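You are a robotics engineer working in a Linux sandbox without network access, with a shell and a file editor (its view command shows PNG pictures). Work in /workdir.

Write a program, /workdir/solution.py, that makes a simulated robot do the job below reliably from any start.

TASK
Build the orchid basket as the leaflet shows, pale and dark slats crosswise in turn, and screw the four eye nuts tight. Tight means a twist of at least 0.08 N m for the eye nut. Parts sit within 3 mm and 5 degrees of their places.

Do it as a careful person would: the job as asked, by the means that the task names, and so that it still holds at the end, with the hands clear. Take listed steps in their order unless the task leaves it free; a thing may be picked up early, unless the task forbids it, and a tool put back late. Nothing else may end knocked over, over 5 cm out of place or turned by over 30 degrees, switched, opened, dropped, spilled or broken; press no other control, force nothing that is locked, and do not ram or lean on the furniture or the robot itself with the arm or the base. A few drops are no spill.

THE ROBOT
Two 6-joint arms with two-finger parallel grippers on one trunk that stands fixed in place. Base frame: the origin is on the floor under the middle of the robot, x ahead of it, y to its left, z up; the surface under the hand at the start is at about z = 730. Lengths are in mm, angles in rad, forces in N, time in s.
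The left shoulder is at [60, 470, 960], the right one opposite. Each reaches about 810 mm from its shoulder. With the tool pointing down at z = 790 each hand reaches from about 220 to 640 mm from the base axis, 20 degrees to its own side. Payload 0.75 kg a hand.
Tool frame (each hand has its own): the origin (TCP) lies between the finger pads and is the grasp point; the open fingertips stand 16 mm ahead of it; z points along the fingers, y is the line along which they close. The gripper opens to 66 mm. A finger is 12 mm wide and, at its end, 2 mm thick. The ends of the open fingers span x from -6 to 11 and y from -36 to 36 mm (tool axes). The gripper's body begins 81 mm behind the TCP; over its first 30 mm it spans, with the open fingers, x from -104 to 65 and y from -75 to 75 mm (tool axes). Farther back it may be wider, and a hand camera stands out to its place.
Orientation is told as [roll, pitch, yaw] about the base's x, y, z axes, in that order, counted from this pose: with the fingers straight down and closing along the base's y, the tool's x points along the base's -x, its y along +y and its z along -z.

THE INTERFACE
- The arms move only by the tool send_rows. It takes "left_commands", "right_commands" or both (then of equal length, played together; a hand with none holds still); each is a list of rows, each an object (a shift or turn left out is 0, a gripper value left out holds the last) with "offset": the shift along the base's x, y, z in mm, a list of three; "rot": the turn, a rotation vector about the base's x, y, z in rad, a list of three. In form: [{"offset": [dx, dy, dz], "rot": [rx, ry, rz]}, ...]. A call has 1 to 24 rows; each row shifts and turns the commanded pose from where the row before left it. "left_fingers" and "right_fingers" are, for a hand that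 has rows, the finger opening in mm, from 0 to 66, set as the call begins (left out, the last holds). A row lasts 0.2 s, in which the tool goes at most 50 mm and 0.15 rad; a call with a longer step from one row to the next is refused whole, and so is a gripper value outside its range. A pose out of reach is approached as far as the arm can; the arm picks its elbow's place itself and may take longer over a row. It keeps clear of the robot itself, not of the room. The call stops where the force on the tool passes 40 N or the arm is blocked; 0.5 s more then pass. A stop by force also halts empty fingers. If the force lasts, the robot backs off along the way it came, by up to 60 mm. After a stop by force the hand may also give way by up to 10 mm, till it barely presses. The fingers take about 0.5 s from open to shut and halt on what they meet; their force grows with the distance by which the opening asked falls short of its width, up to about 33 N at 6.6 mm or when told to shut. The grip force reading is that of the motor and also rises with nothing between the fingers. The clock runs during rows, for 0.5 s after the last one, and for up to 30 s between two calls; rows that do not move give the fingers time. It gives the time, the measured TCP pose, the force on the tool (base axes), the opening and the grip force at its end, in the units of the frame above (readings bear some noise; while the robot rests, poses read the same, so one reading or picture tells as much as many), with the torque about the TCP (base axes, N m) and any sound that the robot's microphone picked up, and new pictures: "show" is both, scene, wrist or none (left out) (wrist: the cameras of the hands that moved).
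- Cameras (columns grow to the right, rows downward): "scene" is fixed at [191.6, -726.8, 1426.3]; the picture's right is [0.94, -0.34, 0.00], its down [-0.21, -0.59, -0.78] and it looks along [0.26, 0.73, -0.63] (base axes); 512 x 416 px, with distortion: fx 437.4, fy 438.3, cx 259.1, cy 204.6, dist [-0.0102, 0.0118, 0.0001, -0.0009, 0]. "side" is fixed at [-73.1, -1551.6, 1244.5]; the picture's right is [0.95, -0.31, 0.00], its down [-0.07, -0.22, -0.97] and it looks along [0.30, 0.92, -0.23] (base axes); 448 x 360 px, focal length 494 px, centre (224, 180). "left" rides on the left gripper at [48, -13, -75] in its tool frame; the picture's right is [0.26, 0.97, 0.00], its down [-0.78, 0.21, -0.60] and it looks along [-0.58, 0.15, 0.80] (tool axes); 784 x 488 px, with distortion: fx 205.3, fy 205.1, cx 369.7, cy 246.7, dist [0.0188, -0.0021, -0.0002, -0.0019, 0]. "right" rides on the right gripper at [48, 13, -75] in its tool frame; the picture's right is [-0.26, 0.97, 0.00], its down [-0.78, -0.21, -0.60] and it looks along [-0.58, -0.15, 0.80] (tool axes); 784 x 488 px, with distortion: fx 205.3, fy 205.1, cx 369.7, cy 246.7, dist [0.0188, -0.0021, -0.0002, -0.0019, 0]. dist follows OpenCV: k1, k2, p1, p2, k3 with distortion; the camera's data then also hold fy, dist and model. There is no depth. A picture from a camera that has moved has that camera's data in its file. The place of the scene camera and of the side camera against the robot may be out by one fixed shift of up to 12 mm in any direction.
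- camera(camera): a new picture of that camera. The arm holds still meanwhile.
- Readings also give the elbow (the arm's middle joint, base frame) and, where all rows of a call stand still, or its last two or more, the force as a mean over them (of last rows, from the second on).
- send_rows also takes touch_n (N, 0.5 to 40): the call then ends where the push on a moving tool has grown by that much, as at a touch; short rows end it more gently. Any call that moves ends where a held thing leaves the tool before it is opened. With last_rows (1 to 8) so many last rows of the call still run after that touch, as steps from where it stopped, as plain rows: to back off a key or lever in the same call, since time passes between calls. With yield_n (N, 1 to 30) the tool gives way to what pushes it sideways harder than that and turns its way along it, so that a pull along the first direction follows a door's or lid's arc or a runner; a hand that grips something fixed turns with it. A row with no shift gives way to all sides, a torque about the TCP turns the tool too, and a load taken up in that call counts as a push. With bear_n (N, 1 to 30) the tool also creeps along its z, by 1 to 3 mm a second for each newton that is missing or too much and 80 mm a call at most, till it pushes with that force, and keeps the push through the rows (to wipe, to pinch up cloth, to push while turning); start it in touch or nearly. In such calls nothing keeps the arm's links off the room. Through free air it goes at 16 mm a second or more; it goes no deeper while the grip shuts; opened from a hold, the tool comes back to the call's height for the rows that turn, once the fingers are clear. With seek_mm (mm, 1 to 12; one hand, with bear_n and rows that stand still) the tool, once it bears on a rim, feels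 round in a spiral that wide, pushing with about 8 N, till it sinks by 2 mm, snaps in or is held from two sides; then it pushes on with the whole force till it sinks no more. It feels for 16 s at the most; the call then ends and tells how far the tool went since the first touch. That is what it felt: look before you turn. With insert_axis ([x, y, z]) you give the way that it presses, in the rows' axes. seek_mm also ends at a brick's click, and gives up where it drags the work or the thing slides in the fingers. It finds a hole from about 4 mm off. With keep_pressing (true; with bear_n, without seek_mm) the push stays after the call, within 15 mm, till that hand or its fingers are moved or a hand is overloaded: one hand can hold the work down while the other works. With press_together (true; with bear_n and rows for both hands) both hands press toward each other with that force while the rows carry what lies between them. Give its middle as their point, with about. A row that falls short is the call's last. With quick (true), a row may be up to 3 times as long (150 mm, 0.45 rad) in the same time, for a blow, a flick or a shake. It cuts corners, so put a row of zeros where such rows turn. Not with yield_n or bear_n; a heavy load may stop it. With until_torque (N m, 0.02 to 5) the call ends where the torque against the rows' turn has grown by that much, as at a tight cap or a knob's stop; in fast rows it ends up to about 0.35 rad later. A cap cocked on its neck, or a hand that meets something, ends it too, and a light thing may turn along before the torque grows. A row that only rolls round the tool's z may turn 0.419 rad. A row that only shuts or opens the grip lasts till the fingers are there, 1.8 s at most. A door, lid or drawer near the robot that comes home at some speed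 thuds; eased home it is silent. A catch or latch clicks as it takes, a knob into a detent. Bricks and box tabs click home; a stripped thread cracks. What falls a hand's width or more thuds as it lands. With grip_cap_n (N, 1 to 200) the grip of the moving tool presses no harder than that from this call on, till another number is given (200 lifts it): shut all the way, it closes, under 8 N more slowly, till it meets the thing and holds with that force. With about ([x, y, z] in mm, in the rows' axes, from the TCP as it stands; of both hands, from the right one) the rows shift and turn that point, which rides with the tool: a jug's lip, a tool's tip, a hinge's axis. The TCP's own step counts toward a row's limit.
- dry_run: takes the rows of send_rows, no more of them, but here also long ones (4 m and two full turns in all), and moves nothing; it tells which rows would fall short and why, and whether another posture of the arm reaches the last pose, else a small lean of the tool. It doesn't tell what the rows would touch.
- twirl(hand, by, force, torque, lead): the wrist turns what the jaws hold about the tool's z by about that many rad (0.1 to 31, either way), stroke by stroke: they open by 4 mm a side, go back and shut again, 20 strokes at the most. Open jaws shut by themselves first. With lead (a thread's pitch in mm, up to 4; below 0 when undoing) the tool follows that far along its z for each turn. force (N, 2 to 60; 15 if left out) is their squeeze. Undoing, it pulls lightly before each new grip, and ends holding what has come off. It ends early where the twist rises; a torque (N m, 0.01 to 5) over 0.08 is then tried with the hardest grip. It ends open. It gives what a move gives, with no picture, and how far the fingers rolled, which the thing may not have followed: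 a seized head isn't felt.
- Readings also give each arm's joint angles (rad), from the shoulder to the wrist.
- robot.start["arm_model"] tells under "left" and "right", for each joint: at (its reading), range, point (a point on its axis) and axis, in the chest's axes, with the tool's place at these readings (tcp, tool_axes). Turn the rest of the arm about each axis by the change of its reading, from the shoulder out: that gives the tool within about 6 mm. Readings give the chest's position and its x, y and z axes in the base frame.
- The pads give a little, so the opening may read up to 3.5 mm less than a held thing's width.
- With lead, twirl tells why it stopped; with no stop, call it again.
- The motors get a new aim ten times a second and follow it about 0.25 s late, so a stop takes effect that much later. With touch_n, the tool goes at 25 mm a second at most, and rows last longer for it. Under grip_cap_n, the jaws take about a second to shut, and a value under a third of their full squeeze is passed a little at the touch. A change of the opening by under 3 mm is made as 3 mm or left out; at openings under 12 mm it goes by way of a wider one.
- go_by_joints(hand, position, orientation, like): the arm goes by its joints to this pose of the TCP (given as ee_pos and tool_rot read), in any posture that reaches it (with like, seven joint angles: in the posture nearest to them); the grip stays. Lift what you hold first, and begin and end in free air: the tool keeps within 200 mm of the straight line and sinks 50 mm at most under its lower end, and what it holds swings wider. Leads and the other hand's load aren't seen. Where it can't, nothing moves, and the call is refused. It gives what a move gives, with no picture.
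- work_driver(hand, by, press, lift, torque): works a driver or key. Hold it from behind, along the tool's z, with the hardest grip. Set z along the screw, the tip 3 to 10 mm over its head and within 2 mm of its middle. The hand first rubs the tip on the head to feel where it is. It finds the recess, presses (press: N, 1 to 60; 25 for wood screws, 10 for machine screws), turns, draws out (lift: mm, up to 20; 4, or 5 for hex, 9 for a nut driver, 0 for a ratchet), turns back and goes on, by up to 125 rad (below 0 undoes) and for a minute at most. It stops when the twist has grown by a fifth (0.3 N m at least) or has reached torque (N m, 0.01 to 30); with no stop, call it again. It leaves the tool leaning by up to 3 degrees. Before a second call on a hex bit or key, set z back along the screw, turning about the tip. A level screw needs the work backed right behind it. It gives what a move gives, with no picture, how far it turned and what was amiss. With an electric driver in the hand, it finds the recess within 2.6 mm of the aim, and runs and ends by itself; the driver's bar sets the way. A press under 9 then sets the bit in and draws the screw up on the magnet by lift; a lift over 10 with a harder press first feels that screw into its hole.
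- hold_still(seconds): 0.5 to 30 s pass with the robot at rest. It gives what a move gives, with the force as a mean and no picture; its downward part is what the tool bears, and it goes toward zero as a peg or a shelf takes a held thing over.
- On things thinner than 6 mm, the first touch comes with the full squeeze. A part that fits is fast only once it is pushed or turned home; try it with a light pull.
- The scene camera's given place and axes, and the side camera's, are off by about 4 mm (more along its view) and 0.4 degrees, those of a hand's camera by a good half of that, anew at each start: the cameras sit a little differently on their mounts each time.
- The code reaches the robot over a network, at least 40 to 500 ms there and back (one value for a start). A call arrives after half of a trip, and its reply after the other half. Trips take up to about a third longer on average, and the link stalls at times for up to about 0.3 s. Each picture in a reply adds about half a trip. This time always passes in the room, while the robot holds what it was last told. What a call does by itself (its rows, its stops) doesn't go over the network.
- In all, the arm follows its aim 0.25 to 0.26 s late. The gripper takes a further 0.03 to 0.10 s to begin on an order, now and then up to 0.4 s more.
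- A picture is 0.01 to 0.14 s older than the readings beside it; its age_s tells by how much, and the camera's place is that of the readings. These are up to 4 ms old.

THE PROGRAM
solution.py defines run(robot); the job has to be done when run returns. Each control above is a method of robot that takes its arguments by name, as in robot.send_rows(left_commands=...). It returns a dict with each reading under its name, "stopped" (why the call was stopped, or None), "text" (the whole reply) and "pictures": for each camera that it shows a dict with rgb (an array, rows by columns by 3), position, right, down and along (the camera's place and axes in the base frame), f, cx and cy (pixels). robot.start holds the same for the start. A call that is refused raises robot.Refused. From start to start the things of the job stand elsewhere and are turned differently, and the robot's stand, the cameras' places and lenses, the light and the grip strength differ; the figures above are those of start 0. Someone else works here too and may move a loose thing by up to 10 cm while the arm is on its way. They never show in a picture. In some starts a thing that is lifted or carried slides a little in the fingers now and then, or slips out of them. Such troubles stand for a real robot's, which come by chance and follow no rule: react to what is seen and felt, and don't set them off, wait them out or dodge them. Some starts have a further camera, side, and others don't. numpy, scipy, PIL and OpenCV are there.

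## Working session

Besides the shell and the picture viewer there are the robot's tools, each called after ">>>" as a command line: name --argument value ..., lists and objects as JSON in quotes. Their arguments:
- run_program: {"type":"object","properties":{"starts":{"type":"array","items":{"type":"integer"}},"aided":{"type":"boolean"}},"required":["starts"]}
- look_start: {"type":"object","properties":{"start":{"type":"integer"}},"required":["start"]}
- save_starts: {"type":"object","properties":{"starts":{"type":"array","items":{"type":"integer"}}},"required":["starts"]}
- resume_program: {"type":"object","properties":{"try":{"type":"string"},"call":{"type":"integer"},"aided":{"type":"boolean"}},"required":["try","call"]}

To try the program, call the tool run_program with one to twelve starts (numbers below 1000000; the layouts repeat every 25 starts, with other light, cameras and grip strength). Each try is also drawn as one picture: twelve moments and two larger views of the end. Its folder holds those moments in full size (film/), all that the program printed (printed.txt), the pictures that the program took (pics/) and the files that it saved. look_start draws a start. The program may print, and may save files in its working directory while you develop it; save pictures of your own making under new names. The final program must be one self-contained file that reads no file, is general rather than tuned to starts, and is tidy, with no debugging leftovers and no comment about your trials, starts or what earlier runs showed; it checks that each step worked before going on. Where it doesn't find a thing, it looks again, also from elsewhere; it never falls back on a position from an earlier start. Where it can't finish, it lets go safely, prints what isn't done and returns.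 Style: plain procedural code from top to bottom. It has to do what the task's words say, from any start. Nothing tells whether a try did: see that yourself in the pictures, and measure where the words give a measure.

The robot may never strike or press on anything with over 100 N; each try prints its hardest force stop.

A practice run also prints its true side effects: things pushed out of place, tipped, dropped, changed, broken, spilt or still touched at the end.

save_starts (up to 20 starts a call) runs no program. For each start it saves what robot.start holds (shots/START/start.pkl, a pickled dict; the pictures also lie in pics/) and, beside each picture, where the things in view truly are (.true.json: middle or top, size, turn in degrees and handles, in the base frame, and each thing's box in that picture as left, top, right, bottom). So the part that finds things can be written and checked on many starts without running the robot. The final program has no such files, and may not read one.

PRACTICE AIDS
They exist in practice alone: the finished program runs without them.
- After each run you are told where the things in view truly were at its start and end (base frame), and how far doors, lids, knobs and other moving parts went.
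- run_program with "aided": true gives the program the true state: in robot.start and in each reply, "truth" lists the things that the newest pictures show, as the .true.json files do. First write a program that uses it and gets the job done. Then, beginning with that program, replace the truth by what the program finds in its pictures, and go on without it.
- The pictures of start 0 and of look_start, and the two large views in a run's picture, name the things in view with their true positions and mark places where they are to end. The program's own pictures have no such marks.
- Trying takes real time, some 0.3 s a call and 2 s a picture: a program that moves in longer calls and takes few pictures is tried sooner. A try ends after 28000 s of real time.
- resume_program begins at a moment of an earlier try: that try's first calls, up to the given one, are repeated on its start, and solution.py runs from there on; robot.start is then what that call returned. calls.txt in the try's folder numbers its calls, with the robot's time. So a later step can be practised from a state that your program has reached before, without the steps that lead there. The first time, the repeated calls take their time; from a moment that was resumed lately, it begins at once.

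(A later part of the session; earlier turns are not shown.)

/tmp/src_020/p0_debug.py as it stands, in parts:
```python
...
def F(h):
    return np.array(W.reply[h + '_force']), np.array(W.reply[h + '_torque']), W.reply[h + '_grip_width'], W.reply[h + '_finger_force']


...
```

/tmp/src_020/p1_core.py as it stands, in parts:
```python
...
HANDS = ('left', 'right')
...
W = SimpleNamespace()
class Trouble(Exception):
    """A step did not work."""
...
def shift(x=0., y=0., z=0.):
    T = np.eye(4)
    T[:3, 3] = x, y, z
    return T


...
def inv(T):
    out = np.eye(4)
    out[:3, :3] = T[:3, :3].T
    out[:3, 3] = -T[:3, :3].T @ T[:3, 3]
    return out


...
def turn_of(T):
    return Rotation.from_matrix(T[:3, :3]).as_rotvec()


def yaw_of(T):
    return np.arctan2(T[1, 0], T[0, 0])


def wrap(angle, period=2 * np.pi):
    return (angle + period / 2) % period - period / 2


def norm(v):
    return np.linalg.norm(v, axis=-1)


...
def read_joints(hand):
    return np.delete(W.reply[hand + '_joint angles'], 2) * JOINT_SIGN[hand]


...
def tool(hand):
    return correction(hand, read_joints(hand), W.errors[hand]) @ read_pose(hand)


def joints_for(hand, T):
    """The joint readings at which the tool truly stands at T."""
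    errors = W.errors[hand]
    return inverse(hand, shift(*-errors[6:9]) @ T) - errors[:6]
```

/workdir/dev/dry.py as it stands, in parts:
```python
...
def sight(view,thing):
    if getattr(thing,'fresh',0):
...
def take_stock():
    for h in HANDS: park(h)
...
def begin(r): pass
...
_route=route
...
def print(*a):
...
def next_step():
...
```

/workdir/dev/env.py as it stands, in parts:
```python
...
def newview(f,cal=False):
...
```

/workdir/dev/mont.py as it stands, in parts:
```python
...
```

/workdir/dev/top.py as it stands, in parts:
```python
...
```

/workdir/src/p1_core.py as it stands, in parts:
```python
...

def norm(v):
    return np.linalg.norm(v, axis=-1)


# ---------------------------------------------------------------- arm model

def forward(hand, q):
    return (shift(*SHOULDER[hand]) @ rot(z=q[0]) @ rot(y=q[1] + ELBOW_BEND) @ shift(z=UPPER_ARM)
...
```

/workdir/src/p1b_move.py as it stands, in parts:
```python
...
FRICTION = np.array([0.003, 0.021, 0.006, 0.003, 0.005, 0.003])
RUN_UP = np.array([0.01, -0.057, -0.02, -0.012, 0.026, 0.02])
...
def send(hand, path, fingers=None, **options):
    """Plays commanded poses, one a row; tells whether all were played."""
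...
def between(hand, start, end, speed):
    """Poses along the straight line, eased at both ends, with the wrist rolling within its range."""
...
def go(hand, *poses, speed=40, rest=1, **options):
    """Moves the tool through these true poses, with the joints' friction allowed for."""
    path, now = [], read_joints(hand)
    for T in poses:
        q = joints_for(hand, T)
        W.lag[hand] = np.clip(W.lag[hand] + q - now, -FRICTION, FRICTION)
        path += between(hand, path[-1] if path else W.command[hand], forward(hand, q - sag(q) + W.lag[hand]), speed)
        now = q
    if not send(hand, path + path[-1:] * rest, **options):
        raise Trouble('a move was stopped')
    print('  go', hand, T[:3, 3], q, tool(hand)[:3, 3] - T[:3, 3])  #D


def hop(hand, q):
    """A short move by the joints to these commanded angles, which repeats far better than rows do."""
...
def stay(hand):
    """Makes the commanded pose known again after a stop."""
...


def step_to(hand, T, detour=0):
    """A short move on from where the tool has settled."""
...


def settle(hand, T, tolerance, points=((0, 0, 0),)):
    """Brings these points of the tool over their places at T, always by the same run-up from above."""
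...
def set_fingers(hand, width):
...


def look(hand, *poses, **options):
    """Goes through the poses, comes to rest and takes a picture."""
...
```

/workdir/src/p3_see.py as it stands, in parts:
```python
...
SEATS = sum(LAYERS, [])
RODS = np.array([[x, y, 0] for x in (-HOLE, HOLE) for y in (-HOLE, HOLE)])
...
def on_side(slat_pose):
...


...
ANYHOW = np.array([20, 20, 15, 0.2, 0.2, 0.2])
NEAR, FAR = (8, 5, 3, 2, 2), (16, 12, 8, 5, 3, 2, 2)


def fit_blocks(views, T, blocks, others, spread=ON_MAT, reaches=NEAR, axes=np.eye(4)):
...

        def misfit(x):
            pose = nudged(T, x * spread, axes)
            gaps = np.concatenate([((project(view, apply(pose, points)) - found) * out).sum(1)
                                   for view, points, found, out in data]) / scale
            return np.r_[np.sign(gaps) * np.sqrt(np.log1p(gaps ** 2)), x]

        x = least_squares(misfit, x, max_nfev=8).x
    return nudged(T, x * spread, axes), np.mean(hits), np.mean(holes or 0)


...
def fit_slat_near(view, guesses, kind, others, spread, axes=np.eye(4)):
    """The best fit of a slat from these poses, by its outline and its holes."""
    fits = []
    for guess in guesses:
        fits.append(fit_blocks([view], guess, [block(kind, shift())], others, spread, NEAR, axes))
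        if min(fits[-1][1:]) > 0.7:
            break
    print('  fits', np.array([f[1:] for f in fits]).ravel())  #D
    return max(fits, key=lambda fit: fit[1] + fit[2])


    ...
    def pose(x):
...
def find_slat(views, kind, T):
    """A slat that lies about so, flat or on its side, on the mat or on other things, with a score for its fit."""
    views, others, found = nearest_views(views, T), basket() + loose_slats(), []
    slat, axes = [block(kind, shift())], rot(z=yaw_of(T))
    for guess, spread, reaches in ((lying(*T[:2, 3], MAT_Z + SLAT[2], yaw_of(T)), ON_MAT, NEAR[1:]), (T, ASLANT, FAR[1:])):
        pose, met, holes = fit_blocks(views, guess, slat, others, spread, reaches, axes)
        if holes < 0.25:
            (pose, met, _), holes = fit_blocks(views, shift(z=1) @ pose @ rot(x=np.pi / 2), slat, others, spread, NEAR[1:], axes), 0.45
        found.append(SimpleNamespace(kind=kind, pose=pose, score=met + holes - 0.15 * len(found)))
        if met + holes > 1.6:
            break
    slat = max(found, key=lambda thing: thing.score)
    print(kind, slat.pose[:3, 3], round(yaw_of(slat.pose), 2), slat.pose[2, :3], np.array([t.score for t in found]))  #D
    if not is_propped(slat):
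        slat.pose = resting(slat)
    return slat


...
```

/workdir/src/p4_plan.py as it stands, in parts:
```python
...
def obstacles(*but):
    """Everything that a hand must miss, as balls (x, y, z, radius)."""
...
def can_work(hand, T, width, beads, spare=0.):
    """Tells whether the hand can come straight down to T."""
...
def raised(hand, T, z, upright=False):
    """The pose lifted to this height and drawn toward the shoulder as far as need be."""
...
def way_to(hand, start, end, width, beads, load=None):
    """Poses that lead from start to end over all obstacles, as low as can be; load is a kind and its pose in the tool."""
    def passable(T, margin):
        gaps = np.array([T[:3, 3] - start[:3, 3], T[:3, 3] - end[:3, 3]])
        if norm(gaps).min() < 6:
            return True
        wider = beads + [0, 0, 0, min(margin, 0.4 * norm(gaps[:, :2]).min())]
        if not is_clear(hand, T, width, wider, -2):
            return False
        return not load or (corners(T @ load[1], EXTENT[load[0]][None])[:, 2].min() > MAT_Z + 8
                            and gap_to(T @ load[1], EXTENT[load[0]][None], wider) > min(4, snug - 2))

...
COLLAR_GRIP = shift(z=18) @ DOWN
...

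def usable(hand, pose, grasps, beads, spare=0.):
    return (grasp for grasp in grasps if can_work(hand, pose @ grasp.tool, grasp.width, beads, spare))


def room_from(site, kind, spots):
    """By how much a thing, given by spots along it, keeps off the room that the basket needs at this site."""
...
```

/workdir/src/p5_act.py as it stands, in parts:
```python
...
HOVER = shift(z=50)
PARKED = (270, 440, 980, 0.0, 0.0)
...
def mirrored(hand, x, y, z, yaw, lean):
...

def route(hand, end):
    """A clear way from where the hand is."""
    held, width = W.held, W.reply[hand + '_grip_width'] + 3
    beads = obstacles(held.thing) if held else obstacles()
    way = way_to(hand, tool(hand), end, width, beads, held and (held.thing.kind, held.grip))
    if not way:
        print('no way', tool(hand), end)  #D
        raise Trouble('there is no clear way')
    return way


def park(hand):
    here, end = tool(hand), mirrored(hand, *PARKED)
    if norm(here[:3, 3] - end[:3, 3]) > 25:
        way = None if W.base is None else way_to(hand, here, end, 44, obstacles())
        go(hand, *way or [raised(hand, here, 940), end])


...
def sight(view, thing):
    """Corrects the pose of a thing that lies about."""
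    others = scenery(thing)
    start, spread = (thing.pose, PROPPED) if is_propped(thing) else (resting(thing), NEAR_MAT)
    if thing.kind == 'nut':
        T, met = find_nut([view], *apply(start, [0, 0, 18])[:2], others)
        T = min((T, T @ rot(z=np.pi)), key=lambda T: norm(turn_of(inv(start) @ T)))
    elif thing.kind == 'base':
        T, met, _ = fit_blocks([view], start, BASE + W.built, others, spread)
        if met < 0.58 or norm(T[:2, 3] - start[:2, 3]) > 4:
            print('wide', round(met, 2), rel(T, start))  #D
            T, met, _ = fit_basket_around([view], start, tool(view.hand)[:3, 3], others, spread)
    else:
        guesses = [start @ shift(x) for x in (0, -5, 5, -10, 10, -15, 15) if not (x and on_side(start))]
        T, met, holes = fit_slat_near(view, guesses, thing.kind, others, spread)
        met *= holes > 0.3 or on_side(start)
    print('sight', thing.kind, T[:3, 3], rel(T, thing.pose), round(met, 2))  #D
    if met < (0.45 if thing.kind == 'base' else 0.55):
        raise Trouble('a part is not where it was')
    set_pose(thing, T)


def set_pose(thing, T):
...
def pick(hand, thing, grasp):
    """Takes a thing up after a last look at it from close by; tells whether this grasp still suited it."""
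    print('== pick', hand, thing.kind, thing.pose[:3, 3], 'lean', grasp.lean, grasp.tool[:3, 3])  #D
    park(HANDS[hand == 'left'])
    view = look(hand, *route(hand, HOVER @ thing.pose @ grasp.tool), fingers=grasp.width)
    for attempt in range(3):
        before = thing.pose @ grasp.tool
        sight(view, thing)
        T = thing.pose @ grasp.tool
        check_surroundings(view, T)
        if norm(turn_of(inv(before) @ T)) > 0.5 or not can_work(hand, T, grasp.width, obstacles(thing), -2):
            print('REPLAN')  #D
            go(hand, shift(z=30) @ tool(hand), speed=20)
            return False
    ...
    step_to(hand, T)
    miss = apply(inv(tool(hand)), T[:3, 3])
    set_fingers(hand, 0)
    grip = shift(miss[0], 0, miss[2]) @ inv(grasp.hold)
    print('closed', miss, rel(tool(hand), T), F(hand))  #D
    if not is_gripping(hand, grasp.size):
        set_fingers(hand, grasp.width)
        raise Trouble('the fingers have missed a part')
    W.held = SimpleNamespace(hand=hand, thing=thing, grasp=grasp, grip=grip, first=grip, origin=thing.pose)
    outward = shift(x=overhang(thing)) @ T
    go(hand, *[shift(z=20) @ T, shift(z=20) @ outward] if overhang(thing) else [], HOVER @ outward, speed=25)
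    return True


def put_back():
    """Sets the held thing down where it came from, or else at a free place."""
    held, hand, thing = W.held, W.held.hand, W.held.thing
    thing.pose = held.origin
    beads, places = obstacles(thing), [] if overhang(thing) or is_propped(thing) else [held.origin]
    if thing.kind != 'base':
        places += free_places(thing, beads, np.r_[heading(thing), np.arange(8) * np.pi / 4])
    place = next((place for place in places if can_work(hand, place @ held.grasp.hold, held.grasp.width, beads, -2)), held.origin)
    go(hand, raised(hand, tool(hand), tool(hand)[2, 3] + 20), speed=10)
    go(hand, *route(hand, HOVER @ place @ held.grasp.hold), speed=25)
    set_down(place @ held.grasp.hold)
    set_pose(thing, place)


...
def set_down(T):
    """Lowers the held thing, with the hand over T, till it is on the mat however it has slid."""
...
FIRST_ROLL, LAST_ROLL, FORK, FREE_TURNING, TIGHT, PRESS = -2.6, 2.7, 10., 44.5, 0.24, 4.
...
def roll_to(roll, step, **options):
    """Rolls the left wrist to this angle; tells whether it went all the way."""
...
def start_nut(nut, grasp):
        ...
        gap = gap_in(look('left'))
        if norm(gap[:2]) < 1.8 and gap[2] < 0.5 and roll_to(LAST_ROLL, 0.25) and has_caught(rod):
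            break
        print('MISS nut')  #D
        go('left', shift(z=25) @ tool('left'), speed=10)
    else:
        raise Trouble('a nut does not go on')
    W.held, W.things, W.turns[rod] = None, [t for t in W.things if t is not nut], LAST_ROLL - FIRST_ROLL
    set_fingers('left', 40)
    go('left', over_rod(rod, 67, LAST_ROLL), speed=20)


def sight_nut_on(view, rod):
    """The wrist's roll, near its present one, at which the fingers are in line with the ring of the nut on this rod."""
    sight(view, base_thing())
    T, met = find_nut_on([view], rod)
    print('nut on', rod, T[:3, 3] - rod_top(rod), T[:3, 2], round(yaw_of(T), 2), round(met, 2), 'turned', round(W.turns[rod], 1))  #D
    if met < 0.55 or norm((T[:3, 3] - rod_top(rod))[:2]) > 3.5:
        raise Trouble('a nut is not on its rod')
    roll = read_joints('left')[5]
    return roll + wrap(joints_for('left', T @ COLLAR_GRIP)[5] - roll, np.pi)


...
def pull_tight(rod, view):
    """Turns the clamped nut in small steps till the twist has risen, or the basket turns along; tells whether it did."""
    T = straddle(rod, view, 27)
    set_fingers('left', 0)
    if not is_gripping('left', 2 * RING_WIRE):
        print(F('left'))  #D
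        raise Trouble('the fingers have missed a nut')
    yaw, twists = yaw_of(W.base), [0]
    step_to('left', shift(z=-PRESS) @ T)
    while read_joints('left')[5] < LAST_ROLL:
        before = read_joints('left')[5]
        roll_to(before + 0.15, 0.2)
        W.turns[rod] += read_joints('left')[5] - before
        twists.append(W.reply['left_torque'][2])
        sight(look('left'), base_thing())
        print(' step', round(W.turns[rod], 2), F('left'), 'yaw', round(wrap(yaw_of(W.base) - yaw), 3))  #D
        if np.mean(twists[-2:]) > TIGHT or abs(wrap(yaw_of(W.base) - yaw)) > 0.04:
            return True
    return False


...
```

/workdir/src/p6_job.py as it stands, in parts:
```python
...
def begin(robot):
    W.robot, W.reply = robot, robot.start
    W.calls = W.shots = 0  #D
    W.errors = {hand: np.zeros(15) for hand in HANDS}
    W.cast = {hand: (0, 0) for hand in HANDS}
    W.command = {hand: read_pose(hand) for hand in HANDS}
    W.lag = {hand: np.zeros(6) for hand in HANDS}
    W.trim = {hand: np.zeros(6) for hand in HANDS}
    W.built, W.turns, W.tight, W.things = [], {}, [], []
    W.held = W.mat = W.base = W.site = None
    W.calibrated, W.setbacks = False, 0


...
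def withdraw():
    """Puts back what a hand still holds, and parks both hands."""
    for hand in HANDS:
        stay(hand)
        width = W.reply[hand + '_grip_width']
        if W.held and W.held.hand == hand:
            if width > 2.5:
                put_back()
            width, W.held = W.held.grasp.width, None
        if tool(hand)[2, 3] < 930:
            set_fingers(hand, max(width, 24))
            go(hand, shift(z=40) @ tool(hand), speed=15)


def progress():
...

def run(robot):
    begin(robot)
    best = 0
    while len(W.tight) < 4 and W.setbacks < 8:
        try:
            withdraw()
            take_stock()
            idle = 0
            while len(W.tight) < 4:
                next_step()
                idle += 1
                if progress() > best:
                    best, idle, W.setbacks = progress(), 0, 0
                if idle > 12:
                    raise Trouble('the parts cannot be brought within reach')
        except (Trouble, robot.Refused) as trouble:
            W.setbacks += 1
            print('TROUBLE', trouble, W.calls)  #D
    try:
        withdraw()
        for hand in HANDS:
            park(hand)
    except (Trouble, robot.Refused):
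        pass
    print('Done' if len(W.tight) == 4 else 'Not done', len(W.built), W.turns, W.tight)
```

```bash
cd /workdir; python3 - <<'E'
def sub(f,a,b,n=1):
    s=open(f).read(); assert s.count(a)==n,(f,a,s.count(a)); open(f,'w').write(s.replace(a,b))
m='src/p1b_move.py'
sub(m,"""        raise Trouble('a move was stopped')
    print('  go', hand, T[:3, 3], q, tool(hand)[:3, 3] - T[:3, 3])  #D
""","""        raise Trouble('a move was stopped')
    print('  go', hand, T[:3, 3], q, tool(hand)[:3, 3] - T[:3, 3])  #D
    if norm(tool(hand)[:3, 3] - T[:3, 3]) > 35:
        raise Trouble('a move fell short')
""")
sub(m,"""    q = joints_for(hand, T)
    W.lag[hand] = -FRICTION * np.sign(RUN_UP)
""","""    q = joints_for(hand, T)
    if abs(q[5]) > 3.02:
        raise Trouble('the wrist is at its limit')
    W.lag[hand] = -FRICTION * np.sign(RUN_UP)
""")
s='src/p3_see.py'
sub(s,"""    Gives the pose and the shares of the outline and of the holes' rims that are met.\"\"\"""","""    Gives the pose and the shares of the outline and of the holes' rims that are met; hidden holes count as half met.\"\"\"""")
sub(s,"np.mean(hits), np.mean(holes or 0)","np.mean(hits), np.mean(holes) if len(holes) > 5 else UNSEEN")
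sub(s,"NEAR, FAR = (8, 5, 3, 2, 2), (16, 12, 8, 5, 3, 2, 2)\n","NEAR, FAR = (8, 5, 3, 2, 2), (16, 12, 8, 5, 3, 2, 2)\nUNSEEN = 0.45\n")
sub(s,"NEAR[1:], axes), 0.45\n","NEAR[1:], axes), UNSEEN\n")
sub(s,"""    \"\"\"The best fit of a slat from these poses, by its outline and its holes.\"\"\"""","""    \"\"\"The best fit of a slat from these poses, by its outline and its holes; the earlier poses are the likelier.\"\"\"""")
sub(s,"""    return max(fits, key=lambda fit: fit[1] + fit[2])
""","""    return fits[np.argmax([met + holes - 0.015 * n for n, (_, met, holes) in enumerate(fits)])]
""")
p='src/p4_plan.py'
sub(p,"""        if norm(gaps).min() < 6:
            return True
""","""        if any(is_near(T, other, 6, 0.15) for other in (start, end)):
            return True
""")
sub(p,"""def usable(hand, pose, grasps, beads, spare=0.):
    return (grasp for grasp in grasps if can_work(hand, pose @ grasp.tool, grasp.width, beads, spare))
""","""def usable(hand, pose, grasps, beads, spare=0.):
    \"\"\"Those of the grasps that the hand can come to, and that have not come to nothing twice.\"\"\"
    return (grasp for grasp in grasps if can_work(hand, pose @ grasp.tool, grasp.width, beads, spare)
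            and sum(h == hand and is_near(T, pose @ grasp.tool, 12, 0.4) for h, T in W.vain) < 2)
""")
c='src/p1_core.py'
sub(c,"""def norm(v):
    return np.linalg.norm(v, axis=-1)
""","""def norm(v):
    return np.linalg.norm(v, axis=-1)


def is_near(T, other, distance, angle):
    return norm(T[:3, 3] - other[:3, 3]) < distance and norm(turn_of(inv(T) @ other)) < angle
""")
a='src/p5_act.py'
sub(a,"""        guesses = [start @ shift(x) for x in (0, -5, 5, -10, 10, -15, 15) if not (x and on_side(start))]
        T, met, holes = fit_slat_near(view, guesses, thing.kind, others, spread)
        met *= holes > 0.3 or on_side(start)
""","""        offsets = [(x, 0) for x in (0, -5, 5, -10, 10, -15, 15)] + list(product((0, -6, 6), (-6, 6)))
        guesses = [start] if on_side(start) else [start @ shift(*offset) for offset in offsets]
        T, met, holes = fit_slat_near(view, guesses, thing.kind, others, spread)
        met = met + 0.2 * (holes > 0.85) if holes > 0.3 or on_side(start) else 0
""")
sub(a,"""    park(HANDS[hand == 'left'])
    view = look(hand, *route(hand, HOVER @ thing.pose @ grasp.tool), fingers=grasp.width)
""","""    W.vain.append((hand, thing.pose @ grasp.tool))
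    park(HANDS[hand == 'left'])
    view = look(hand, *route(hand, HOVER @ thing.pose @ grasp.tool), fingers=grasp.width)
""")
sub(a,"""    W.held = SimpleNamespace(hand=hand, thing=thing, grasp=grasp, grip=grip, first=grip, origin=thing.pose)
""","""    W.held = SimpleNamespace(hand=hand, thing=thing, grasp=grasp, grip=grip, first=grip, origin=thing.pose)
    W.vain.pop()
""")
sub(a,"""    go(hand, *route(hand, HOVER @ place @ held.grasp.hold), speed=25)
    set_down(place @ held.grasp.hold)
    set_pose(thing, place)
""","""    T = place @ held.grasp.hold
    go(hand, *route(hand, HOVER @ T), speed=25)
    settle(hand, shift(z=40) @ T, 1.5)
    for height in range(36, -1, -4):
        step_to(hand, shift(z=height) @ T)
        print('feel', height, tool(hand)[2, 3] - T[2, 3] - height, F(hand)[0])  #D
        if tool(hand)[2, 3] - T[2, 3] > height + 5:
            break
    set_pose(thing, place)
""")
sub(a,"""    \"\"\"Sets the held thing down where it came from, or else at a free place.\"\"\"""","""    \"\"\"Lowers the held thing, however it has slid, till it bears on the mat where it came from or at a free place.\"\"\"""")
sub(a,"""    roll = read_joints('left')[5]
    return roll + wrap(joints_for('left', T @ COLLAR_GRIP)[5] - roll, np.pi)
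""","""    middle = np.clip(read_joints('left')[5], FIRST_ROLL - 0.25 + np.pi / 2, 0.5)
    return middle + wrap(joints_for('left', T @ COLLAR_GRIP)[5] - middle, np.pi)


def roll_back(roll):
    \"\"\"Opens the fingers and rolls them back by half turns from this angle; gives the view from there.\"\"\"
    set_fingers('left', 40)
    roll_to(FIRST_ROLL + (roll - FIRST_ROLL) % np.pi, 0.3)
    return look('left')
""")
sub(a,"""        set_fingers('left', 40)
        roll = read_joints('left')[5] - play
        roll_to(roll - np.pi * (roll > 0), 0.3)
        view = look('left')
    return view
""","""        view = roll_back(read_joints('left')[5] - play)
    return view
""")
sub(a,"""    yaw, twists = yaw_of(W.base), [0]
""","""    yaws, twists = [], [0]
""")
sub(a,"""        print(' step', round(W.turns[rod], 2), F('left'), 'yaw', round(wrap(yaw_of(W.base) - yaw), 3))  #D
        if np.mean(twists[-2:]) > TIGHT or abs(wrap(yaw_of(W.base) - yaw)) > 0.04:
""","""        yaws.append(yaw_of(W.base))
        print(' step', round(W.turns[rod], 2), F('left'), 'yaw', round(wrap(yaws[-1] - yaws[0]), 3))  #D
        if np.mean(twists[-2:]) > TIGHT or wrap(yaws[-2:][0] - yaws[-1]) > 0.03:
""")
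sub(a,"""        set_fingers('left', 40)
        roll_to(read_joints('left')[5] - np.pi, 0.3)
        view = look('left')
""","""        view = roll_back(read_joints('left')[5])
""")
j='src/p6_job.py'
sub(j,"W.built, W.turns, W.tight, W.things = [], {}, [], []","W.built, W.turns, W.tight, W.things, W.vain = [], {}, [], [], []")
sub(j,"""        stay(hand)
        width =""","""        stay(hand)
        W.trim[hand] = np.zeros(6)
        width =""")
sub(j,"""            go(hand, shift(z=40) @ tool(hand), speed=15)
""","""            send(hand, between(hand, W.command[hand], shift(z=42) @ W.command[hand], 15))
        if read_joints(hand)[4] < 0:
            hop(hand, joints_for(hand, mirrored(hand, *PARKED)))
""")
E
grep -n "W.vain\|W.built, W.turns" src/*.py dev/*.py
```

```text
src/p4_plan.py:182:            and sum(h == hand and is_near(T, pose @ grasp.tool, 12, 0.4) for h, T in W.vain) < 2)
src/p5_act.py:115:    W.vain.append((hand, thing.pose @ grasp.tool))
src/p5_act.py:140:    W.vain.pop()
src/p6_job.py:17:    W.built, W.turns, W.tight, W.things, W.vain = [], {}, [], [], []
```

```bash
cd /workdir; python3 - <<'E'
def sub(f,a,b,n=1):
    s=open(f).read(); assert s.count(a)==n,(f,a,s.count(a)); open(f,'w').write(s.replace(a,b))
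j='src/p6_job.py'; a='src/p5_act.py'
sub(j,"""            send(hand, between(hand, W.command[hand], shift(z=42) @ W.command[hand], 15))
""","""            go(hand, shift(z=40) @ tool(hand), speed=15)
""")
s=open(j).read()
s=s[:s.index("def run(robot):")]+'''def work_on():
    """Starts afresh from what is to be seen, and goes on till the job is done or a step fails."""
    withdraw()
    take_stock()
    idle = 0
    while len(W.tight) < len(RODS):
        next_step()
        idle += 1
        if progress() > W.best:
            W.best, W.setbacks, W.vain, idle = progress(), 0, [], 0
        if idle > 12:
            raise Trouble('the parts cannot be brought within reach')


def clear_hands():
    for _ in range(3):
        try:
            withdraw()
            for hand in HANDS:
                park(hand)
            return True
        except (Trouble, W.robot.Refused):
            continue
    return False


def run(robot):
    begin(robot)
    reason = None
    while len(W.tight) < len(RODS) and W.setbacks < 12:
        try:
            work_on()
        except (Trouble, robot.Refused, ValueError, IndexError, cv2.error) as trouble:
            W.setbacks, reason = W.setbacks + 1, trouble
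            print('TROUBLE', trouble, W.calls, '' if isinstance(trouble, Trouble) else __import__('traceback').format_exc())  #D
            if W.setbacks % 6 == 0:
                W.vain = []
    if not clear_hands():
        print('Not done: the hands could not be parked.')
    if len(W.tight) < len(RODS):
        print(f'Not done: {len(SEATS) - len(W.built)} slats are not in place and '
              f'{len(RODS) - len(W.tight)} eye nuts are not tight, as {reason}.')
    else:
        print('Done: the basket is built and its four eye nuts are tight.')
'''
s=s.replace("W.calibrated, W.setbacks = False, 0","W.calibrated, W.setbacks, W.best = False, 0, 0")
open(j,'w').write(s)
sub(a,'''def route(hand, end):
    """A clear way from where the hand is."""
    held, width = W.held, W.reply[hand + '_grip_width'] + 3
    beads = obstacles(held.thing) if held else obstacles()
    way = way_to(hand, tool(hand), end, width, beads, held and (held.thing.kind, held.grip))
    if not way:
        print('no way', tool(hand), end)  #D
        raise Trouble('there is no clear way')
    return way


def park(hand):
    here, end = tool(hand), mirrored(hand, *PARKED)
    if norm(here[:3, 3] - end[:3, 3]) > 25:
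        way = None if W.base is None else way_to(hand, here, end, 44, obstacles())
        go(hand, *way or [raised(hand, here, 940), end])
''','''def route(hand, end, or_high=False):
    """A clear way from where the hand is; failing that, if allowed, one high over everything."""
    held, width, here = W.held, W.reply[hand + '_grip_width'] + 3, tool(hand)
    way = None
    if W.base is not None:
        beads = obstacles(held.thing) if held else obstacles()
        way = way_to(hand, here, end, width, beads, held and (held.thing.kind, held.grip))
    if not way: print('no way', or_high, here[:3, 3], end[:3, 3])  #D
    if not way and not or_high:
        raise Trouble('there is no clear way')
    return way or [raised(hand, here, 950), raised(hand, end, 950), end]


def park(hand):
    if norm(tool(hand)[:3, 3] - mirrored(hand, *PARKED)[:3, 3]) > 25:
        go(hand, *route(hand, mirrored(hand, *PARKED), or_high=True))
''')
sub(a,"go(hand, *route(hand, HOVER @ T), speed=25)\n    settle","go(hand, *route(hand, HOVER @ T, or_high=True), speed=25)\n    settle")
E
cat dev/dry.py; cat dev/cont.py
```

```text
# planner alone, with ideal motions and random drops: python3 dev/dry.py P SEED N...
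exec(open('/workdir/dev/env.py').read()); exec(open('/workdir/dev/top.py').read())
import builtins
P=builtins.print; W.quiet=1
POSE={}; PDROP=float(sys.argv[1]); SEED=int(sys.argv[2])
def tool(h): return POSE[h]
def go(h,*poses,**o):
    POSE[h]=poses[-1]
    if 'fingers' in o: W.reply[h+'_grip_width']=o['fingers']
def look(h,*poses,**o):
    if poses: go(h,*poses,**o)
    if W.held: W.held.thing.pose=tool(h)@W.held.grip
def settle(h,T,*a): POSE[h]=T
def step_to(h,T): POSE[h]=T
def set_fingers(h,w): W.reply[h+'_grip_width']=w
def sight(view,thing):
    if getattr(thing,'fresh',0):
        thing.fresh=0; c=thing.pose[:3,3]
        thing.pose=shift(*c)@lying(*rng.normal(0,1.5,2),0,rng.normal(0,0.05 if thing.kind=='nut' else 0.01))@shift(*-c)@thing.pose
def check_surroundings(*a): pass
_set_down=set_down
def set_down(T): _set_down(T); W.held.thing.fresh=W.held.thing.kind!='base'
def check_held(view):
    h=W.held; t=h.thing
    if t.kind=='base' or getattr(h,'checked',0): return
    h.checked=1
    if rng.random()>PDROP: return
    beads=obstacles(t); a,b=h.origin[:2,3],t.pose[:2,3]
    for k in range(200):
        xy=a+(b-a)*rng.random()+rng.normal(0,25 if t.kind=='nut' else 10+k/5,2)
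        if t.kind=='nut': T=nut_lying(*xy,rng.random()*6.28)
        else:
            side=rng.random()<0.3
            T=lying(*xy,MAT_Z+7+side,yaw_of(t.pose if rng.random()<.5 else h.origin)+rng.normal(0,0.3))@rot(x=side*np.pi/2)
        mine=beads_of(SimpleNamespace(kind=t.kind,pose=T))
        if (norm(mine[:,None,:3]-beads[None,:,:3])-mine[:,None,3]-beads[None,:,3]).min()>0 and (np.abs(apply(inv(W.mat),T[:3,3])[:2])<MAT).all() and (t.kind!='nut' or np.abs(apply(inv(W.base),T[:3,3])[:2]).max()>80):
            t.pose=T; W.held=None; LOG.append('DROP%s(%d,%d)'%('s' if t.kind!='nut' and side else '',*xy)); raise Trouble('drop')
def is_gripping(h,s): W.reply[h+'_grip_width']=s; return True
def F(h): return (0,)
def stay(h): pass
def roll_to(r,*a,**k): POSE['left']=POSE['left']@rot(z=r-read_joints('left')[5]); return True
def has_caught(r): return True
def run_down(r,v): W.turns[r]=45
def pull_tight(r,v): return True
def sight_nut_on(v,r): return 0
def seat_gaps(*a): return np.zeros(2),1
def read_joints(h): return joints_for(h,POSE[h])
def take_stock():
    for h in HANDS: park(h)
    if not is_sited(): choose_site()
def begin(r): pass
_pick=pick
def pick(h,t,g):
    LOG.append(h[0].upper()+t.kind[0]+('%+.1f'%g.lean if g.lean else '')); return _pick(h,t,g)
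ims=[]; WAY=None
_route=route
def route(h,e):
    global WAY; WAY=(h,tool(h)[:3,3],joints_for(h,tool(h)),e[:3,3],joints_for(h,e)); return _route(h,e)
def print(*a):
    if a[0]=='TROUBLE' and str(a[1])!='drop': LOG.append('!'+str(a[1])+(str(WAY) if 'way' in str(a[1]) and W.setbacks<2 else ''))
_next=next_step
def next_step():
    k=progress(); _next()
    if progress()>k: LOG[-1]+='*'
for n in map(int,sys.argv[3:]):
    rng=np.random.default_rng(n+100*SEED)
    load(n); W.held=None; W.reply={h+'_grip_width':66 for h in HANDS}; LOG=[]; W.calls=0
    for h in HANDS: POSE[h]=mirrored(h,*PARKED)
    t0=time.time()
    try: run(SimpleNamespace(Refused=KeyboardInterrupt))
    except Exception:
        import traceback; P('CRASH',traceback.format_exc())
    if len(W.tight)<4:
        im=topdraw(0.6); cv2.imwrite('/tmp/dry_%d_%d.png'%(SEED,n),im); pickle.dump(dict(vars(W)),open('/tmp/dry_%d_%d.pkl'%(SEED,n),'wb'))
    P(n,'OK' if len(W.tight)==4 else 'FAIL',len(LOG),'%.0fs'%(time.time()-t0),' '.join(LOG),flush=True)
class Enough(Exception): pass
_next_step, _run = next_step, run
def begin(robot):
    preload(robot)
    W.setbacks, W.goal = 0, progress() + MORE
    W.command = {hand: read_pose(hand) for hand in HANDS}
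def next_step():
    if progress() >= W.goal: raise Enough()
    _next_step()
def run(robot):
    try: _run(robot)
    except Enough: print('Done enough')
```

```bash
cd /workdir; python3 - <<'E'
s=open('dev/dry.py').read()
s=s.replace("def route(h,e):","def route(h,e,**k):").replace("return _route(h,e)","return _route(h,e,**k)").replace("def begin(r): pass","def begin(r): W.robot=r; W.vain=[]; W.best=0")
open('dev/dry.py','w').write(s)
s=open('dev/cont.py').read()
s=s.replace("W.setbacks, W.goal = 0, progress() + MORE","W.setbacks, W.goal, W.vain, W.best = 0, progress() + MORE, [], 0")
open('dev/cont.py','w').write(s)
E
cat > /tmp/t1.py <<'E'
exec(open('/workdir/dev/env.py').read())
for run,n,xy in (('029_start61',42,(552,369)),('029_start61',23,(527,352)),('029_start56',185,(332,23)),('029_start63',208,(560,440)),('029_start58',107,(520,-118)),('029_start59',126,(470,-114)),('029_start57',127,(520,-60))):
    v=newview('/workdir/runs/%s/v%03d.pkl'%(run,n),True)
    t=min((t for t in W.things if t.kind!='nut'),key=lambda t:norm(t.pose[:2,3]-xy))
    print(run,n)
    try: sight(v,t)
    except Trouble as e: print('TROUBLE',e)
E
python3 /tmp/t1.py
```

```text
029_start61 42
  fits [0.5  1.   0.5  0.69 0.5  0.66 0.5  0.69 0.52 0.56 0.3  0.   0.35 0.   0.47 0.5  0.38 0.62 0.47 0.5  0.38 0.59 0.47 0.5  0.38 0.62]
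sight dark [552.55 369.37 745.76] [-0.01 -0.08 -0.24 -0.01 -0.3   0.79] 0.7
029_start61 23
  fits [0.36 0.   0.38 0.   0.36 0.   0.4  0.   0.36 0.   0.39 0.   0.36 0.   0.   0.   0.38 0.   0.   0.   0.36 0.   0.   0.   0.36 0.  ]
sight dark [533.73 354.29 746.07] [ 6.59  1.77  0.07 -0.03 -0.02 -2.86] 0
TROUBLE a part is not where it was
029_start56 185
  fits [0.44 0.66 0.43 0.69 0.46 0.69 0.43 0.66 0.44 0.66 0.25 0.34 0.17 0.2  0.99 1.  ]
sight pale [336.    27.11 746.42] [ 2.2  -6.44  0.42  0.22  0.46  5.85] 1.19
029_start63 208
  fits [0.43 0.38 0.4  0.44 0.43 0.38 0.4  0.44 0.42 0.25 0.4  0.44 0.45 0.31 0.42 0.38 1.   1.  ]
sight pale [553.18 429.82 745.19] [ 2.54  6.97 -0.81 -0.14  0.23  3.34] 1.2
029_start58 107
  fits [1.   0.45 0.96 0.45 1.   0.45 0.75 0.   1.   0.45 0.7  0.   1.   0.45 1.   0.45 1.   0.45 0.94 0.45 0.84 0.   1.   0.45 1.   0.45]
sight dark [ 520.68 -118.78  745.72] [ 0.03 -0.03 -0.28 -0.14 -0.03  0.83] 1.0
029_start59 126
  fits [1.   0.45 0.85 0.   1.   0.45 0.7  0.   1.   0.45 0.69 0.   1.   0.45 1.   0.45 1.   0.45 0.79 0.   0.76 0.   0.29 0.45 1.   0.45]
sight dark [ 470.96 -114.83  745.63] [ 0.04  0.64 -0.37 -0.23  0.03  1.61] 1.0
029_start57 127
  fits [0.   0.   0.   0.   0.2  0.16 0.   0.   0.26 0.16 0.   0.   0.   0.   0.26 0.16 0.   0.   0.27 0.16 0.   0.   0.27 0.16 0.   0.  ]
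sight dark [525.59 -69.95 745.81] [  7.93  -8.45  -0.19   0.02   0.05 -10.13] 0
TROUBLE a part is not where it was
```

```bash
cd /workdir; (timeout 550 python3 dev/dry.py 0.1 7 0 1 2 3 4 5 6 7 8 9 10 11 12 > /tmp/d1.txt 2>&1 &  timeout 550 python3 dev/dry.py 0.1 7 13 14 15 16 17 18 19 20 21 22 23 24 > /tmp/d2.txt 2>&1; wait); cat /tmp/d1.txt /tmp/d2.txt | awk '{o=$1" "$2" "$3" "$4; for(i=5;i<=NF;i++) if ($i ~ /^!/) o=o" "$i" "$(i+1)" "$(i+2)" "$(i+3); print o}'
```

```text
CRASH Traceback (most recent
File "/workdir/dev/dry.py", line 70,
try: run(SimpleNamespace(Refused=KeyboardInterrupt))  
~~~^^^^^^^^^^^^^^^^^^^^^^^^^^^^^^^^^^^^^^^^^^^^   
File "/workdir/src/p6_job.py", line 165,
work_on()   
~~~~~~~^^   
File "/workdir/src/p6_job.py", line 136,
withdraw()   
~~~~~~~~^^   
File "/workdir/src/p6_job.py", line 117,
W.trim[hand] = np.zeros(6) 
^^^^^^   
AttributeError: 'types.SimpleNamespace' object has
   
0 FAIL 0 0s
CRASH Traceback (most recent
File "/workdir/dev/dry.py", line 70,
try: run(SimpleNamespace(Refused=KeyboardInterrupt))  
~~~^^^^^^^^^^^^^^^^^^^^^^^^^^^^^^^^^^^^^^^^^^^^   
File "/workdir/src/p6_job.py", line 165,
work_on()   
~~~~~~~^^   
File "/workdir/src/p6_job.py", line 136,
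withdraw()   
~~~~~~~~^^   
File "/workdir/src/p6_job.py", line 117,
W.trim[hand] = np.zeros(6) 
^^^^^^   
AttributeError: 'types.SimpleNamespace' object has
   
1 FAIL 0 0s
CRASH Traceback (most recent
File "/workdir/dev/dry.py", line 70,
try: run(SimpleNamespace(Refused=KeyboardInterrupt))  
~~~^^^^^^^^^^^^^^^^^^^^^^^^^^^^^^^^^^^^^^^^^^^^   
File "/workdir/src/p6_job.py", line 165,
work_on()   
~~~~~~~^^   
File "/workdir/src/p6_job.py", line 136,
withdraw()   
~~~~~~~~^^   
File "/workdir/src/p6_job.py", line 117,
W.trim[hand] = np.zeros(6) 
^^^^^^   
AttributeError: 'types.SimpleNamespace' object has
   
2 FAIL 0 0s
CRASH Traceback (most recent
File "/workdir/dev/dry.py", line 70,
try: run(SimpleNamespace(Refused=KeyboardInterrupt))  
~~~^^^^^^^^^^^^^^^^^^^^^^^^^^^^^^^^^^^^^^^^^^^^   
File "/workdir/src/p6_job.py", line 165,
work_on()   
~~~~~~~^^   
File "/workdir/src/p6_job.py", line 136,
withdraw()   
~~~~~~~~^^   
File "/workdir/src/p6_job.py", line 117,
W.trim[hand] = np.zeros(6) 
^^^^^^   
AttributeError: 'types.SimpleNamespace' object has
   
3 FAIL 0 0s
CRASH Traceback (most recent
File "/workdir/dev/dry.py", line 70,
try: run(SimpleNamespace(Refused=KeyboardInterrupt))  
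~~~^^^^^^^^^^^^^^^^^^^^^^^^^^^^^^^^^^^^^^^^^^^^   
File "/workdir/src/p6_job.py", line 165,
work_on()   
~~~~~~~^^   
File "/workdir/src/p6_job.py", line 136,
withdraw()   
~~~~~~~~^^   
File "/workdir/src/p6_job.py", line 117,
W.trim[hand] = np.zeros(6) 
^^^^^^   
AttributeError: 'types.SimpleNamespace' object has
   
4 FAIL 0 0s
CRASH Traceback (most recent
File "/workdir/dev/dry.py", line 70,
try: run(SimpleNamespace(Refused=KeyboardInterrupt))  
~~~^^^^^^^^^^^^^^^^^^^^^^^^^^^^^^^^^^^^^^^^^^^^   
File "/workdir/src/p6_job.py", line 165,
work_on()   
~~~~~~~^^   
File "/workdir/src/p6_job.py", line 136,
withdraw()   
~~~~~~~~^^   
File "/workdir/src/p6_job.py", line 117,
W.trim[hand] = np.zeros(6) 
^^^^^^   
AttributeError: 'types.SimpleNamespace' object has
   
5 FAIL 0 0s
CRASH Traceback (most recent
File "/workdir/dev/dry.py", line 70,
try: run(SimpleNamespace(Refused=KeyboardInterrupt))  
~~~^^^^^^^^^^^^^^^^^^^^^^^^^^^^^^^^^^^^^^^^^^^^   
File "/workdir/src/p6_job.py", line 165,
work_on()   
~~~~~~~^^   
File "/workdir/src/p6_job.py", line 136,
withdraw()   
~~~~~~~~^^   
File "/workdir/src/p6_job.py", line 117,
W.trim[hand] = np.zeros(6) 
^^^^^^   
AttributeError: 'types.SimpleNamespace' object has
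   
6 FAIL 0 0s
CRASH Traceback (most recent
File "/workdir/dev/dry.py", line 70,
try: run(SimpleNamespace(Refused=KeyboardInterrupt))  
~~~^^^^^^^^^^^^^^^^^^^^^^^^^^^^^^^^^^^^^^^^^^^^   
File "/workdir/src/p6_job.py", line 165,
work_on()   
~~~~~~~^^   
File "/workdir/src/p6_job.py", line 136,
withdraw()   
~~~~~~~~^^   
File "/workdir/src/p6_job.py", line 117,
W.trim[hand] = np.zeros(6) 
^^^^^^   
AttributeError: 'types.SimpleNamespace' object has
   
7 FAIL 0 0s
CRASH Traceback (most recent
File "/workdir/dev/dry.py", line 70,
try: run(SimpleNamespace(Refused=KeyboardInterrupt))  
~~~^^^^^^^^^^^^^^^^^^^^^^^^^^^^^^^^^^^^^^^^^^^^   
File "/workdir/src/p6_job.py", line 165,
work_on()   
~~~~~~~^^   
File "/workdir/src/p6_job.py", line 136,
withdraw()   
~~~~~~~~^^   
File "/workdir/src/p6_job.py", line 117,
W.trim[hand] = np.zeros(6) 
^^^^^^   
AttributeError: 'types.SimpleNamespace' object has
   
8 FAIL 0 0s
CRASH Traceback (most recent
File "/workdir/dev/dry.py", line 70,
try: run(SimpleNamespace(Refused=KeyboardInterrupt))  
~~~^^^^^^^^^^^^^^^^^^^^^^^^^^^^^^^^^^^^^^^^^^^^   
File "/workdir/src/p6_job.py", line 165,
work_on()   
~~~~~~~^^   
File "/workdir/src/p6_job.py", line 136,
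withdraw()   
~~~~~~~~^^   
File "/workdir/src/p6_job.py", line 117,
W.trim[hand] = np.zeros(6) 
^^^^^^   
AttributeError: 'types.SimpleNamespace' object has
   
9 FAIL 0 0s
CRASH Traceback (most recent
File "/workdir/dev/dry.py", line 70,
try: run(SimpleNamespace(Refused=KeyboardInterrupt))  
~~~^^^^^^^^^^^^^^^^^^^^^^^^^^^^^^^^^^^^^^^^^^^^   
File "/workdir/src/p6_job.py", line 165,
work_on()   
~~~~~~~^^   
File "/workdir/src/p6_job.py", line 136,
withdraw()   
~~~~~~~~^^   
File "/workdir/src/p6_job.py", line 117,
W.trim[hand] = np.zeros(6) 
^^^^^^   
AttributeError: 'types.SimpleNamespace' object has
   
10 FAIL 0 0s
CRASH Traceback (most recent
File "/workdir/dev/dry.py", line 70,
try: run(SimpleNamespace(Refused=KeyboardInterrupt))  
~~~^^^^^^^^^^^^^^^^^^^^^^^^^^^^^^^^^^^^^^^^^^^^   
File "/workdir/src/p6_job.py", line 165,
work_on()   
~~~~~~~^^   
File "/workdir/src/p6_job.py", line 136,
withdraw()   
~~~~~~~~^^   
File "/workdir/src/p6_job.py", line 117,
W.trim[hand] = np.zeros(6) 
^^^^^^   
AttributeError: 'types.SimpleNamespace' object has
   
11 FAIL 0 0s
CRASH Traceback (most recent
File "/workdir/dev/dry.py", line 70,
try: run(SimpleNamespace(Refused=KeyboardInterrupt))  
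~~~^^^^^^^^^^^^^^^^^^^^^^^^^^^^^^^^^^^^^^^^^^^^   
File "/workdir/src/p6_job.py", line 165,
work_on()   
~~~~~~~^^   
File "/workdir/src/p6_job.py", line 136,
withdraw()   
~~~~~~~~^^   
File "/workdir/src/p6_job.py", line 117,
W.trim[hand] = np.zeros(6) 
^^^^^^   
AttributeError: 'types.SimpleNamespace' object has
   
12 FAIL 0 0s
CRASH Traceback (most recent
File "/workdir/dev/dry.py", line 70,
try: run(SimpleNamespace(Refused=KeyboardInterrupt))  
~~~^^^^^^^^^^^^^^^^^^^^^^^^^^^^^^^^^^^^^^^^^^^^   
File "/workdir/src/p6_job.py", line 165,
work_on()   
~~~~~~~^^   
File "/workdir/src/p6_job.py", line 136,
withdraw()   
~~~~~~~~^^   
File "/workdir/src/p6_job.py", line 117,
W.trim[hand] = np.zeros(6) 
^^^^^^   
AttributeError: 'types.SimpleNamespace' object has
   
13 FAIL 0 0s
CRASH Traceback (most recent
File "/workdir/dev/dry.py", line 70,
try: run(SimpleNamespace(Refused=KeyboardInterrupt))  
~~~^^^^^^^^^^^^^^^^^^^^^^^^^^^^^^^^^^^^^^^^^^^^   
File "/workdir/src/p6_job.py", line 165,
work_on()   
~~~~~~~^^   
File "/workdir/src/p6_job.py", line 136,
withdraw()   
~~~~~~~~^^   
File "/workdir/src/p6_job.py", line 117,
W.trim[hand] = np.zeros(6) 
^^^^^^   
AttributeError: 'types.SimpleNamespace' object has
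   
14 FAIL 0 0s
CRASH Traceback (most recent
File "/workdir/dev/dry.py", line 70,
try: run(SimpleNamespace(Refused=KeyboardInterrupt))  
~~~^^^^^^^^^^^^^^^^^^^^^^^^^^^^^^^^^^^^^^^^^^^^   
File "/workdir/src/p6_job.py", line 165,
work_on()   
~~~~~~~^^   
File "/workdir/src/p6_job.py", line 136,
withdraw()   
~~~~~~~~^^   
File "/workdir/src/p6_job.py", line 117,
W.trim[hand] = np.zeros(6) 
^^^^^^   
AttributeError: 'types.SimpleNamespace' object has
   
15 FAIL 0 0s
CRASH Traceback (most recent
File "/workdir/dev/dry.py", line 70,
try: run(SimpleNamespace(Refused=KeyboardInterrupt))  
~~~^^^^^^^^^^^^^^^^^^^^^^^^^^^^^^^^^^^^^^^^^^^^   
File "/workdir/src/p6_job.py", line 165,
work_on()   
~~~~~~~^^   
File "/workdir/src/p6_job.py", line 136,
withdraw()   
~~~~~~~~^^   
File "/workdir/src/p6_job.py", line 117,
W.trim[hand] = np.zeros(6) 
^^^^^^   
AttributeError: 'types.SimpleNamespace' object has
   
16 FAIL 0 0s
CRASH Traceback (most recent
File "/workdir/dev/dry.py", line 70,
try: run(SimpleNamespace(Refused=KeyboardInterrupt))  
~~~^^^^^^^^^^^^^^^^^^^^^^^^^^^^^^^^^^^^^^^^^^^^   
File "/workdir/src/p6_job.py", line 165,
work_on()   
~~~~~~~^^   
File "/workdir/src/p6_job.py", line 136,
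withdraw()   
~~~~~~~~^^   
File "/workdir/src/p6_job.py", line 117,
W.trim[hand] = np.zeros(6) 
^^^^^^   
AttributeError: 'types.SimpleNamespace' object has
   
17 FAIL 0 0s
CRASH Traceback (most recent
File "/workdir/dev/dry.py", line 70,
try: run(SimpleNamespace(Refused=KeyboardInterrupt))  
~~~^^^^^^^^^^^^^^^^^^^^^^^^^^^^^^^^^^^^^^^^^^^^   
File "/workdir/src/p6_job.py", line 165,
work_on()   
~~~~~~~^^   
File "/workdir/src/p6_job.py", line 136,
withdraw()   
~~~~~~~~^^   
File "/workdir/src/p6_job.py", line 117,
W.trim[hand] = np.zeros(6) 
^^^^^^   
AttributeError: 'types.SimpleNamespace' object has
   
18 FAIL 0 0s
CRASH Traceback (most recent
File "/workdir/dev/dry.py", line 70,
try: run(SimpleNamespace(Refused=KeyboardInterrupt))  
~~~^^^^^^^^^^^^^^^^^^^^^^^^^^^^^^^^^^^^^^^^^^^^   
File "/workdir/src/p6_job.py", line 165,
work_on()   
~~~~~~~^^   
File "/workdir/src/p6_job.py", line 136,
withdraw()   
~~~~~~~~^^   
File "/workdir/src/p6_job.py", line 117,
W.trim[hand] = np.zeros(6) 
^^^^^^   
AttributeError: 'types.SimpleNamespace' object has
   
19 FAIL 0 0s
CRASH Traceback (most recent
File "/workdir/dev/dry.py", line 70,
try: run(SimpleNamespace(Refused=KeyboardInterrupt))  
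~~~^^^^^^^^^^^^^^^^^^^^^^^^^^^^^^^^^^^^^^^^^^^^   
File "/workdir/src/p6_job.py", line 165,
work_on()   
~~~~~~~^^   
File "/workdir/src/p6_job.py", line 136,
withdraw()   
~~~~~~~~^^   
File "/workdir/src/p6_job.py", line 117,
W.trim[hand] = np.zeros(6) 
^^^^^^   
AttributeError: 'types.SimpleNamespace' object has
   
20 FAIL 0 0s
CRASH Traceback (most recent
File "/workdir/dev/dry.py", line 70,
try: run(SimpleNamespace(Refused=KeyboardInterrupt))  
~~~^^^^^^^^^^^^^^^^^^^^^^^^^^^^^^^^^^^^^^^^^^^^   
File "/workdir/src/p6_job.py", line 165,
work_on()   
~~~~~~~^^   
File "/workdir/src/p6_job.py", line 136,
withdraw()   
~~~~~~~~^^   
File "/workdir/src/p6_job.py", line 117,
W.trim[hand] = np.zeros(6) 
^^^^^^   
AttributeError: 'types.SimpleNamespace' object has
   
21 FAIL 0 0s
CRASH Traceback (most recent
File "/workdir/dev/dry.py", line 70,
try: run(SimpleNamespace(Refused=KeyboardInterrupt))  
~~~^^^^^^^^^^^^^^^^^^^^^^^^^^^^^^^^^^^^^^^^^^^^   
File "/workdir/src/p6_job.py", line 165,
work_on()   
~~~~~~~^^   
File "/workdir/src/p6_job.py", line 136,
withdraw()   
~~~~~~~~^^   
File "/workdir/src/p6_job.py", line 117,
W.trim[hand] = np.zeros(6) 
^^^^^^   
AttributeError: 'types.SimpleNamespace' object has
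   
22 FAIL 0 0s
CRASH Traceback (most recent
File "/workdir/dev/dry.py", line 70,
try: run(SimpleNamespace(Refused=KeyboardInterrupt))  
~~~^^^^^^^^^^^^^^^^^^^^^^^^^^^^^^^^^^^^^^^^^^^^   
File "/workdir/src/p6_job.py", line 165,
work_on()   
~~~~~~~^^   
File "/workdir/src/p6_job.py", line 136,
withdraw()   
~~~~~~~~^^   
File "/workdir/src/p6_job.py", line 117,
W.trim[hand] = np.zeros(6) 
^^^^^^   
AttributeError: 'types.SimpleNamespace' object has
   
23 FAIL 0 0s
CRASH Traceback (most recent
File "/workdir/dev/dry.py", line 70,
try: run(SimpleNamespace(Refused=KeyboardInterrupt))  
~~~^^^^^^^^^^^^^^^^^^^^^^^^^^^^^^^^^^^^^^^^^^^^   
File "/workdir/src/p6_job.py", line 165,
work_on()   
~~~~~~~^^   
File "/workdir/src/p6_job.py", line 136,
withdraw()   
~~~~~~~~^^   
File "/workdir/src/p6_job.py", line 117,
W.trim[hand] = np.zeros(6) 
^^^^^^   
AttributeError: 'types.SimpleNamespace' object has
   
24 FAIL 0 0s
```

```bash
cd /workdir; sed -i 's/W.vain=\[\]; W.best=0/W.vain=[]; W.best=0; W.trim={}/' dev/dry.py
cat > dev/dryall.sh <<'E'
# dev/dryall.sh P SEED
(timeout 560 python3 dev/dry.py $1 $2 0 1 2 3 4 5 6 7 8 9 10 11 12 > /tmp/d1.txt 2>&1 &  timeout 560 python3 dev/dry.py $1 $2 13 14 15 16 17 18 19 20 21 22 23 24 > /tmp/d2.txt 2>&1; wait)
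cat /tmp/d1.txt /tmp/d2.txt | awk '{o=$1" "$2" "$3" "$4; for(i=5;i<=NF;i++) if ($i ~ /^!/) o=o" "$i" "$(i+1)" "$(i+2)" "$(i+3); print o}' | cut -c1-160 | head -30
E
bash dev/dryall.sh 0.1 7
```

```text
0 OK 51 16s
1 OK 51 13s
2 OK 51 18s
3 OK 48 19s
4 OK 53 22s
5 OK 70 47s
6 OK 54 18s
7 OK 54 19s
8 OK 48 18s
9 OK 50 19s
10 OK 47 21s
11 OK 44 15s
12 OK 52 13s
13 FAIL 69 18s !no part of the !no part of the !no part of the !no part of the !no part of the !no part of the !no part of the !no part of the !no part of the !
14 FAIL 46 25s !no part of the !no part of the !no part of the !no part of the !no part of the !no part of the !no part of the !no part of the !no part of the !
15 OK 47 17s
16 OK 61 16s
17 FAIL 51 31s !no part of the !no part of the !no part of the !no part of the !no part of the !no part of the !no part of the !no part of the !no part of the !
18 OK 57 15s
19 OK 46 17s
20 OK 46 19s
21 OK 50 20s
22 OK 47 21s
23 FAIL 37 20s !no part of the !no part of the !no part of the !no part of the !no part of the !no part of the !no part of the !no part of the !no part of the !
24 FAIL 55 25s !there is no clear !there is no clear !there is no clear !there is no clear !no part of the !no part of the !there is no clear !there is no clear
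```

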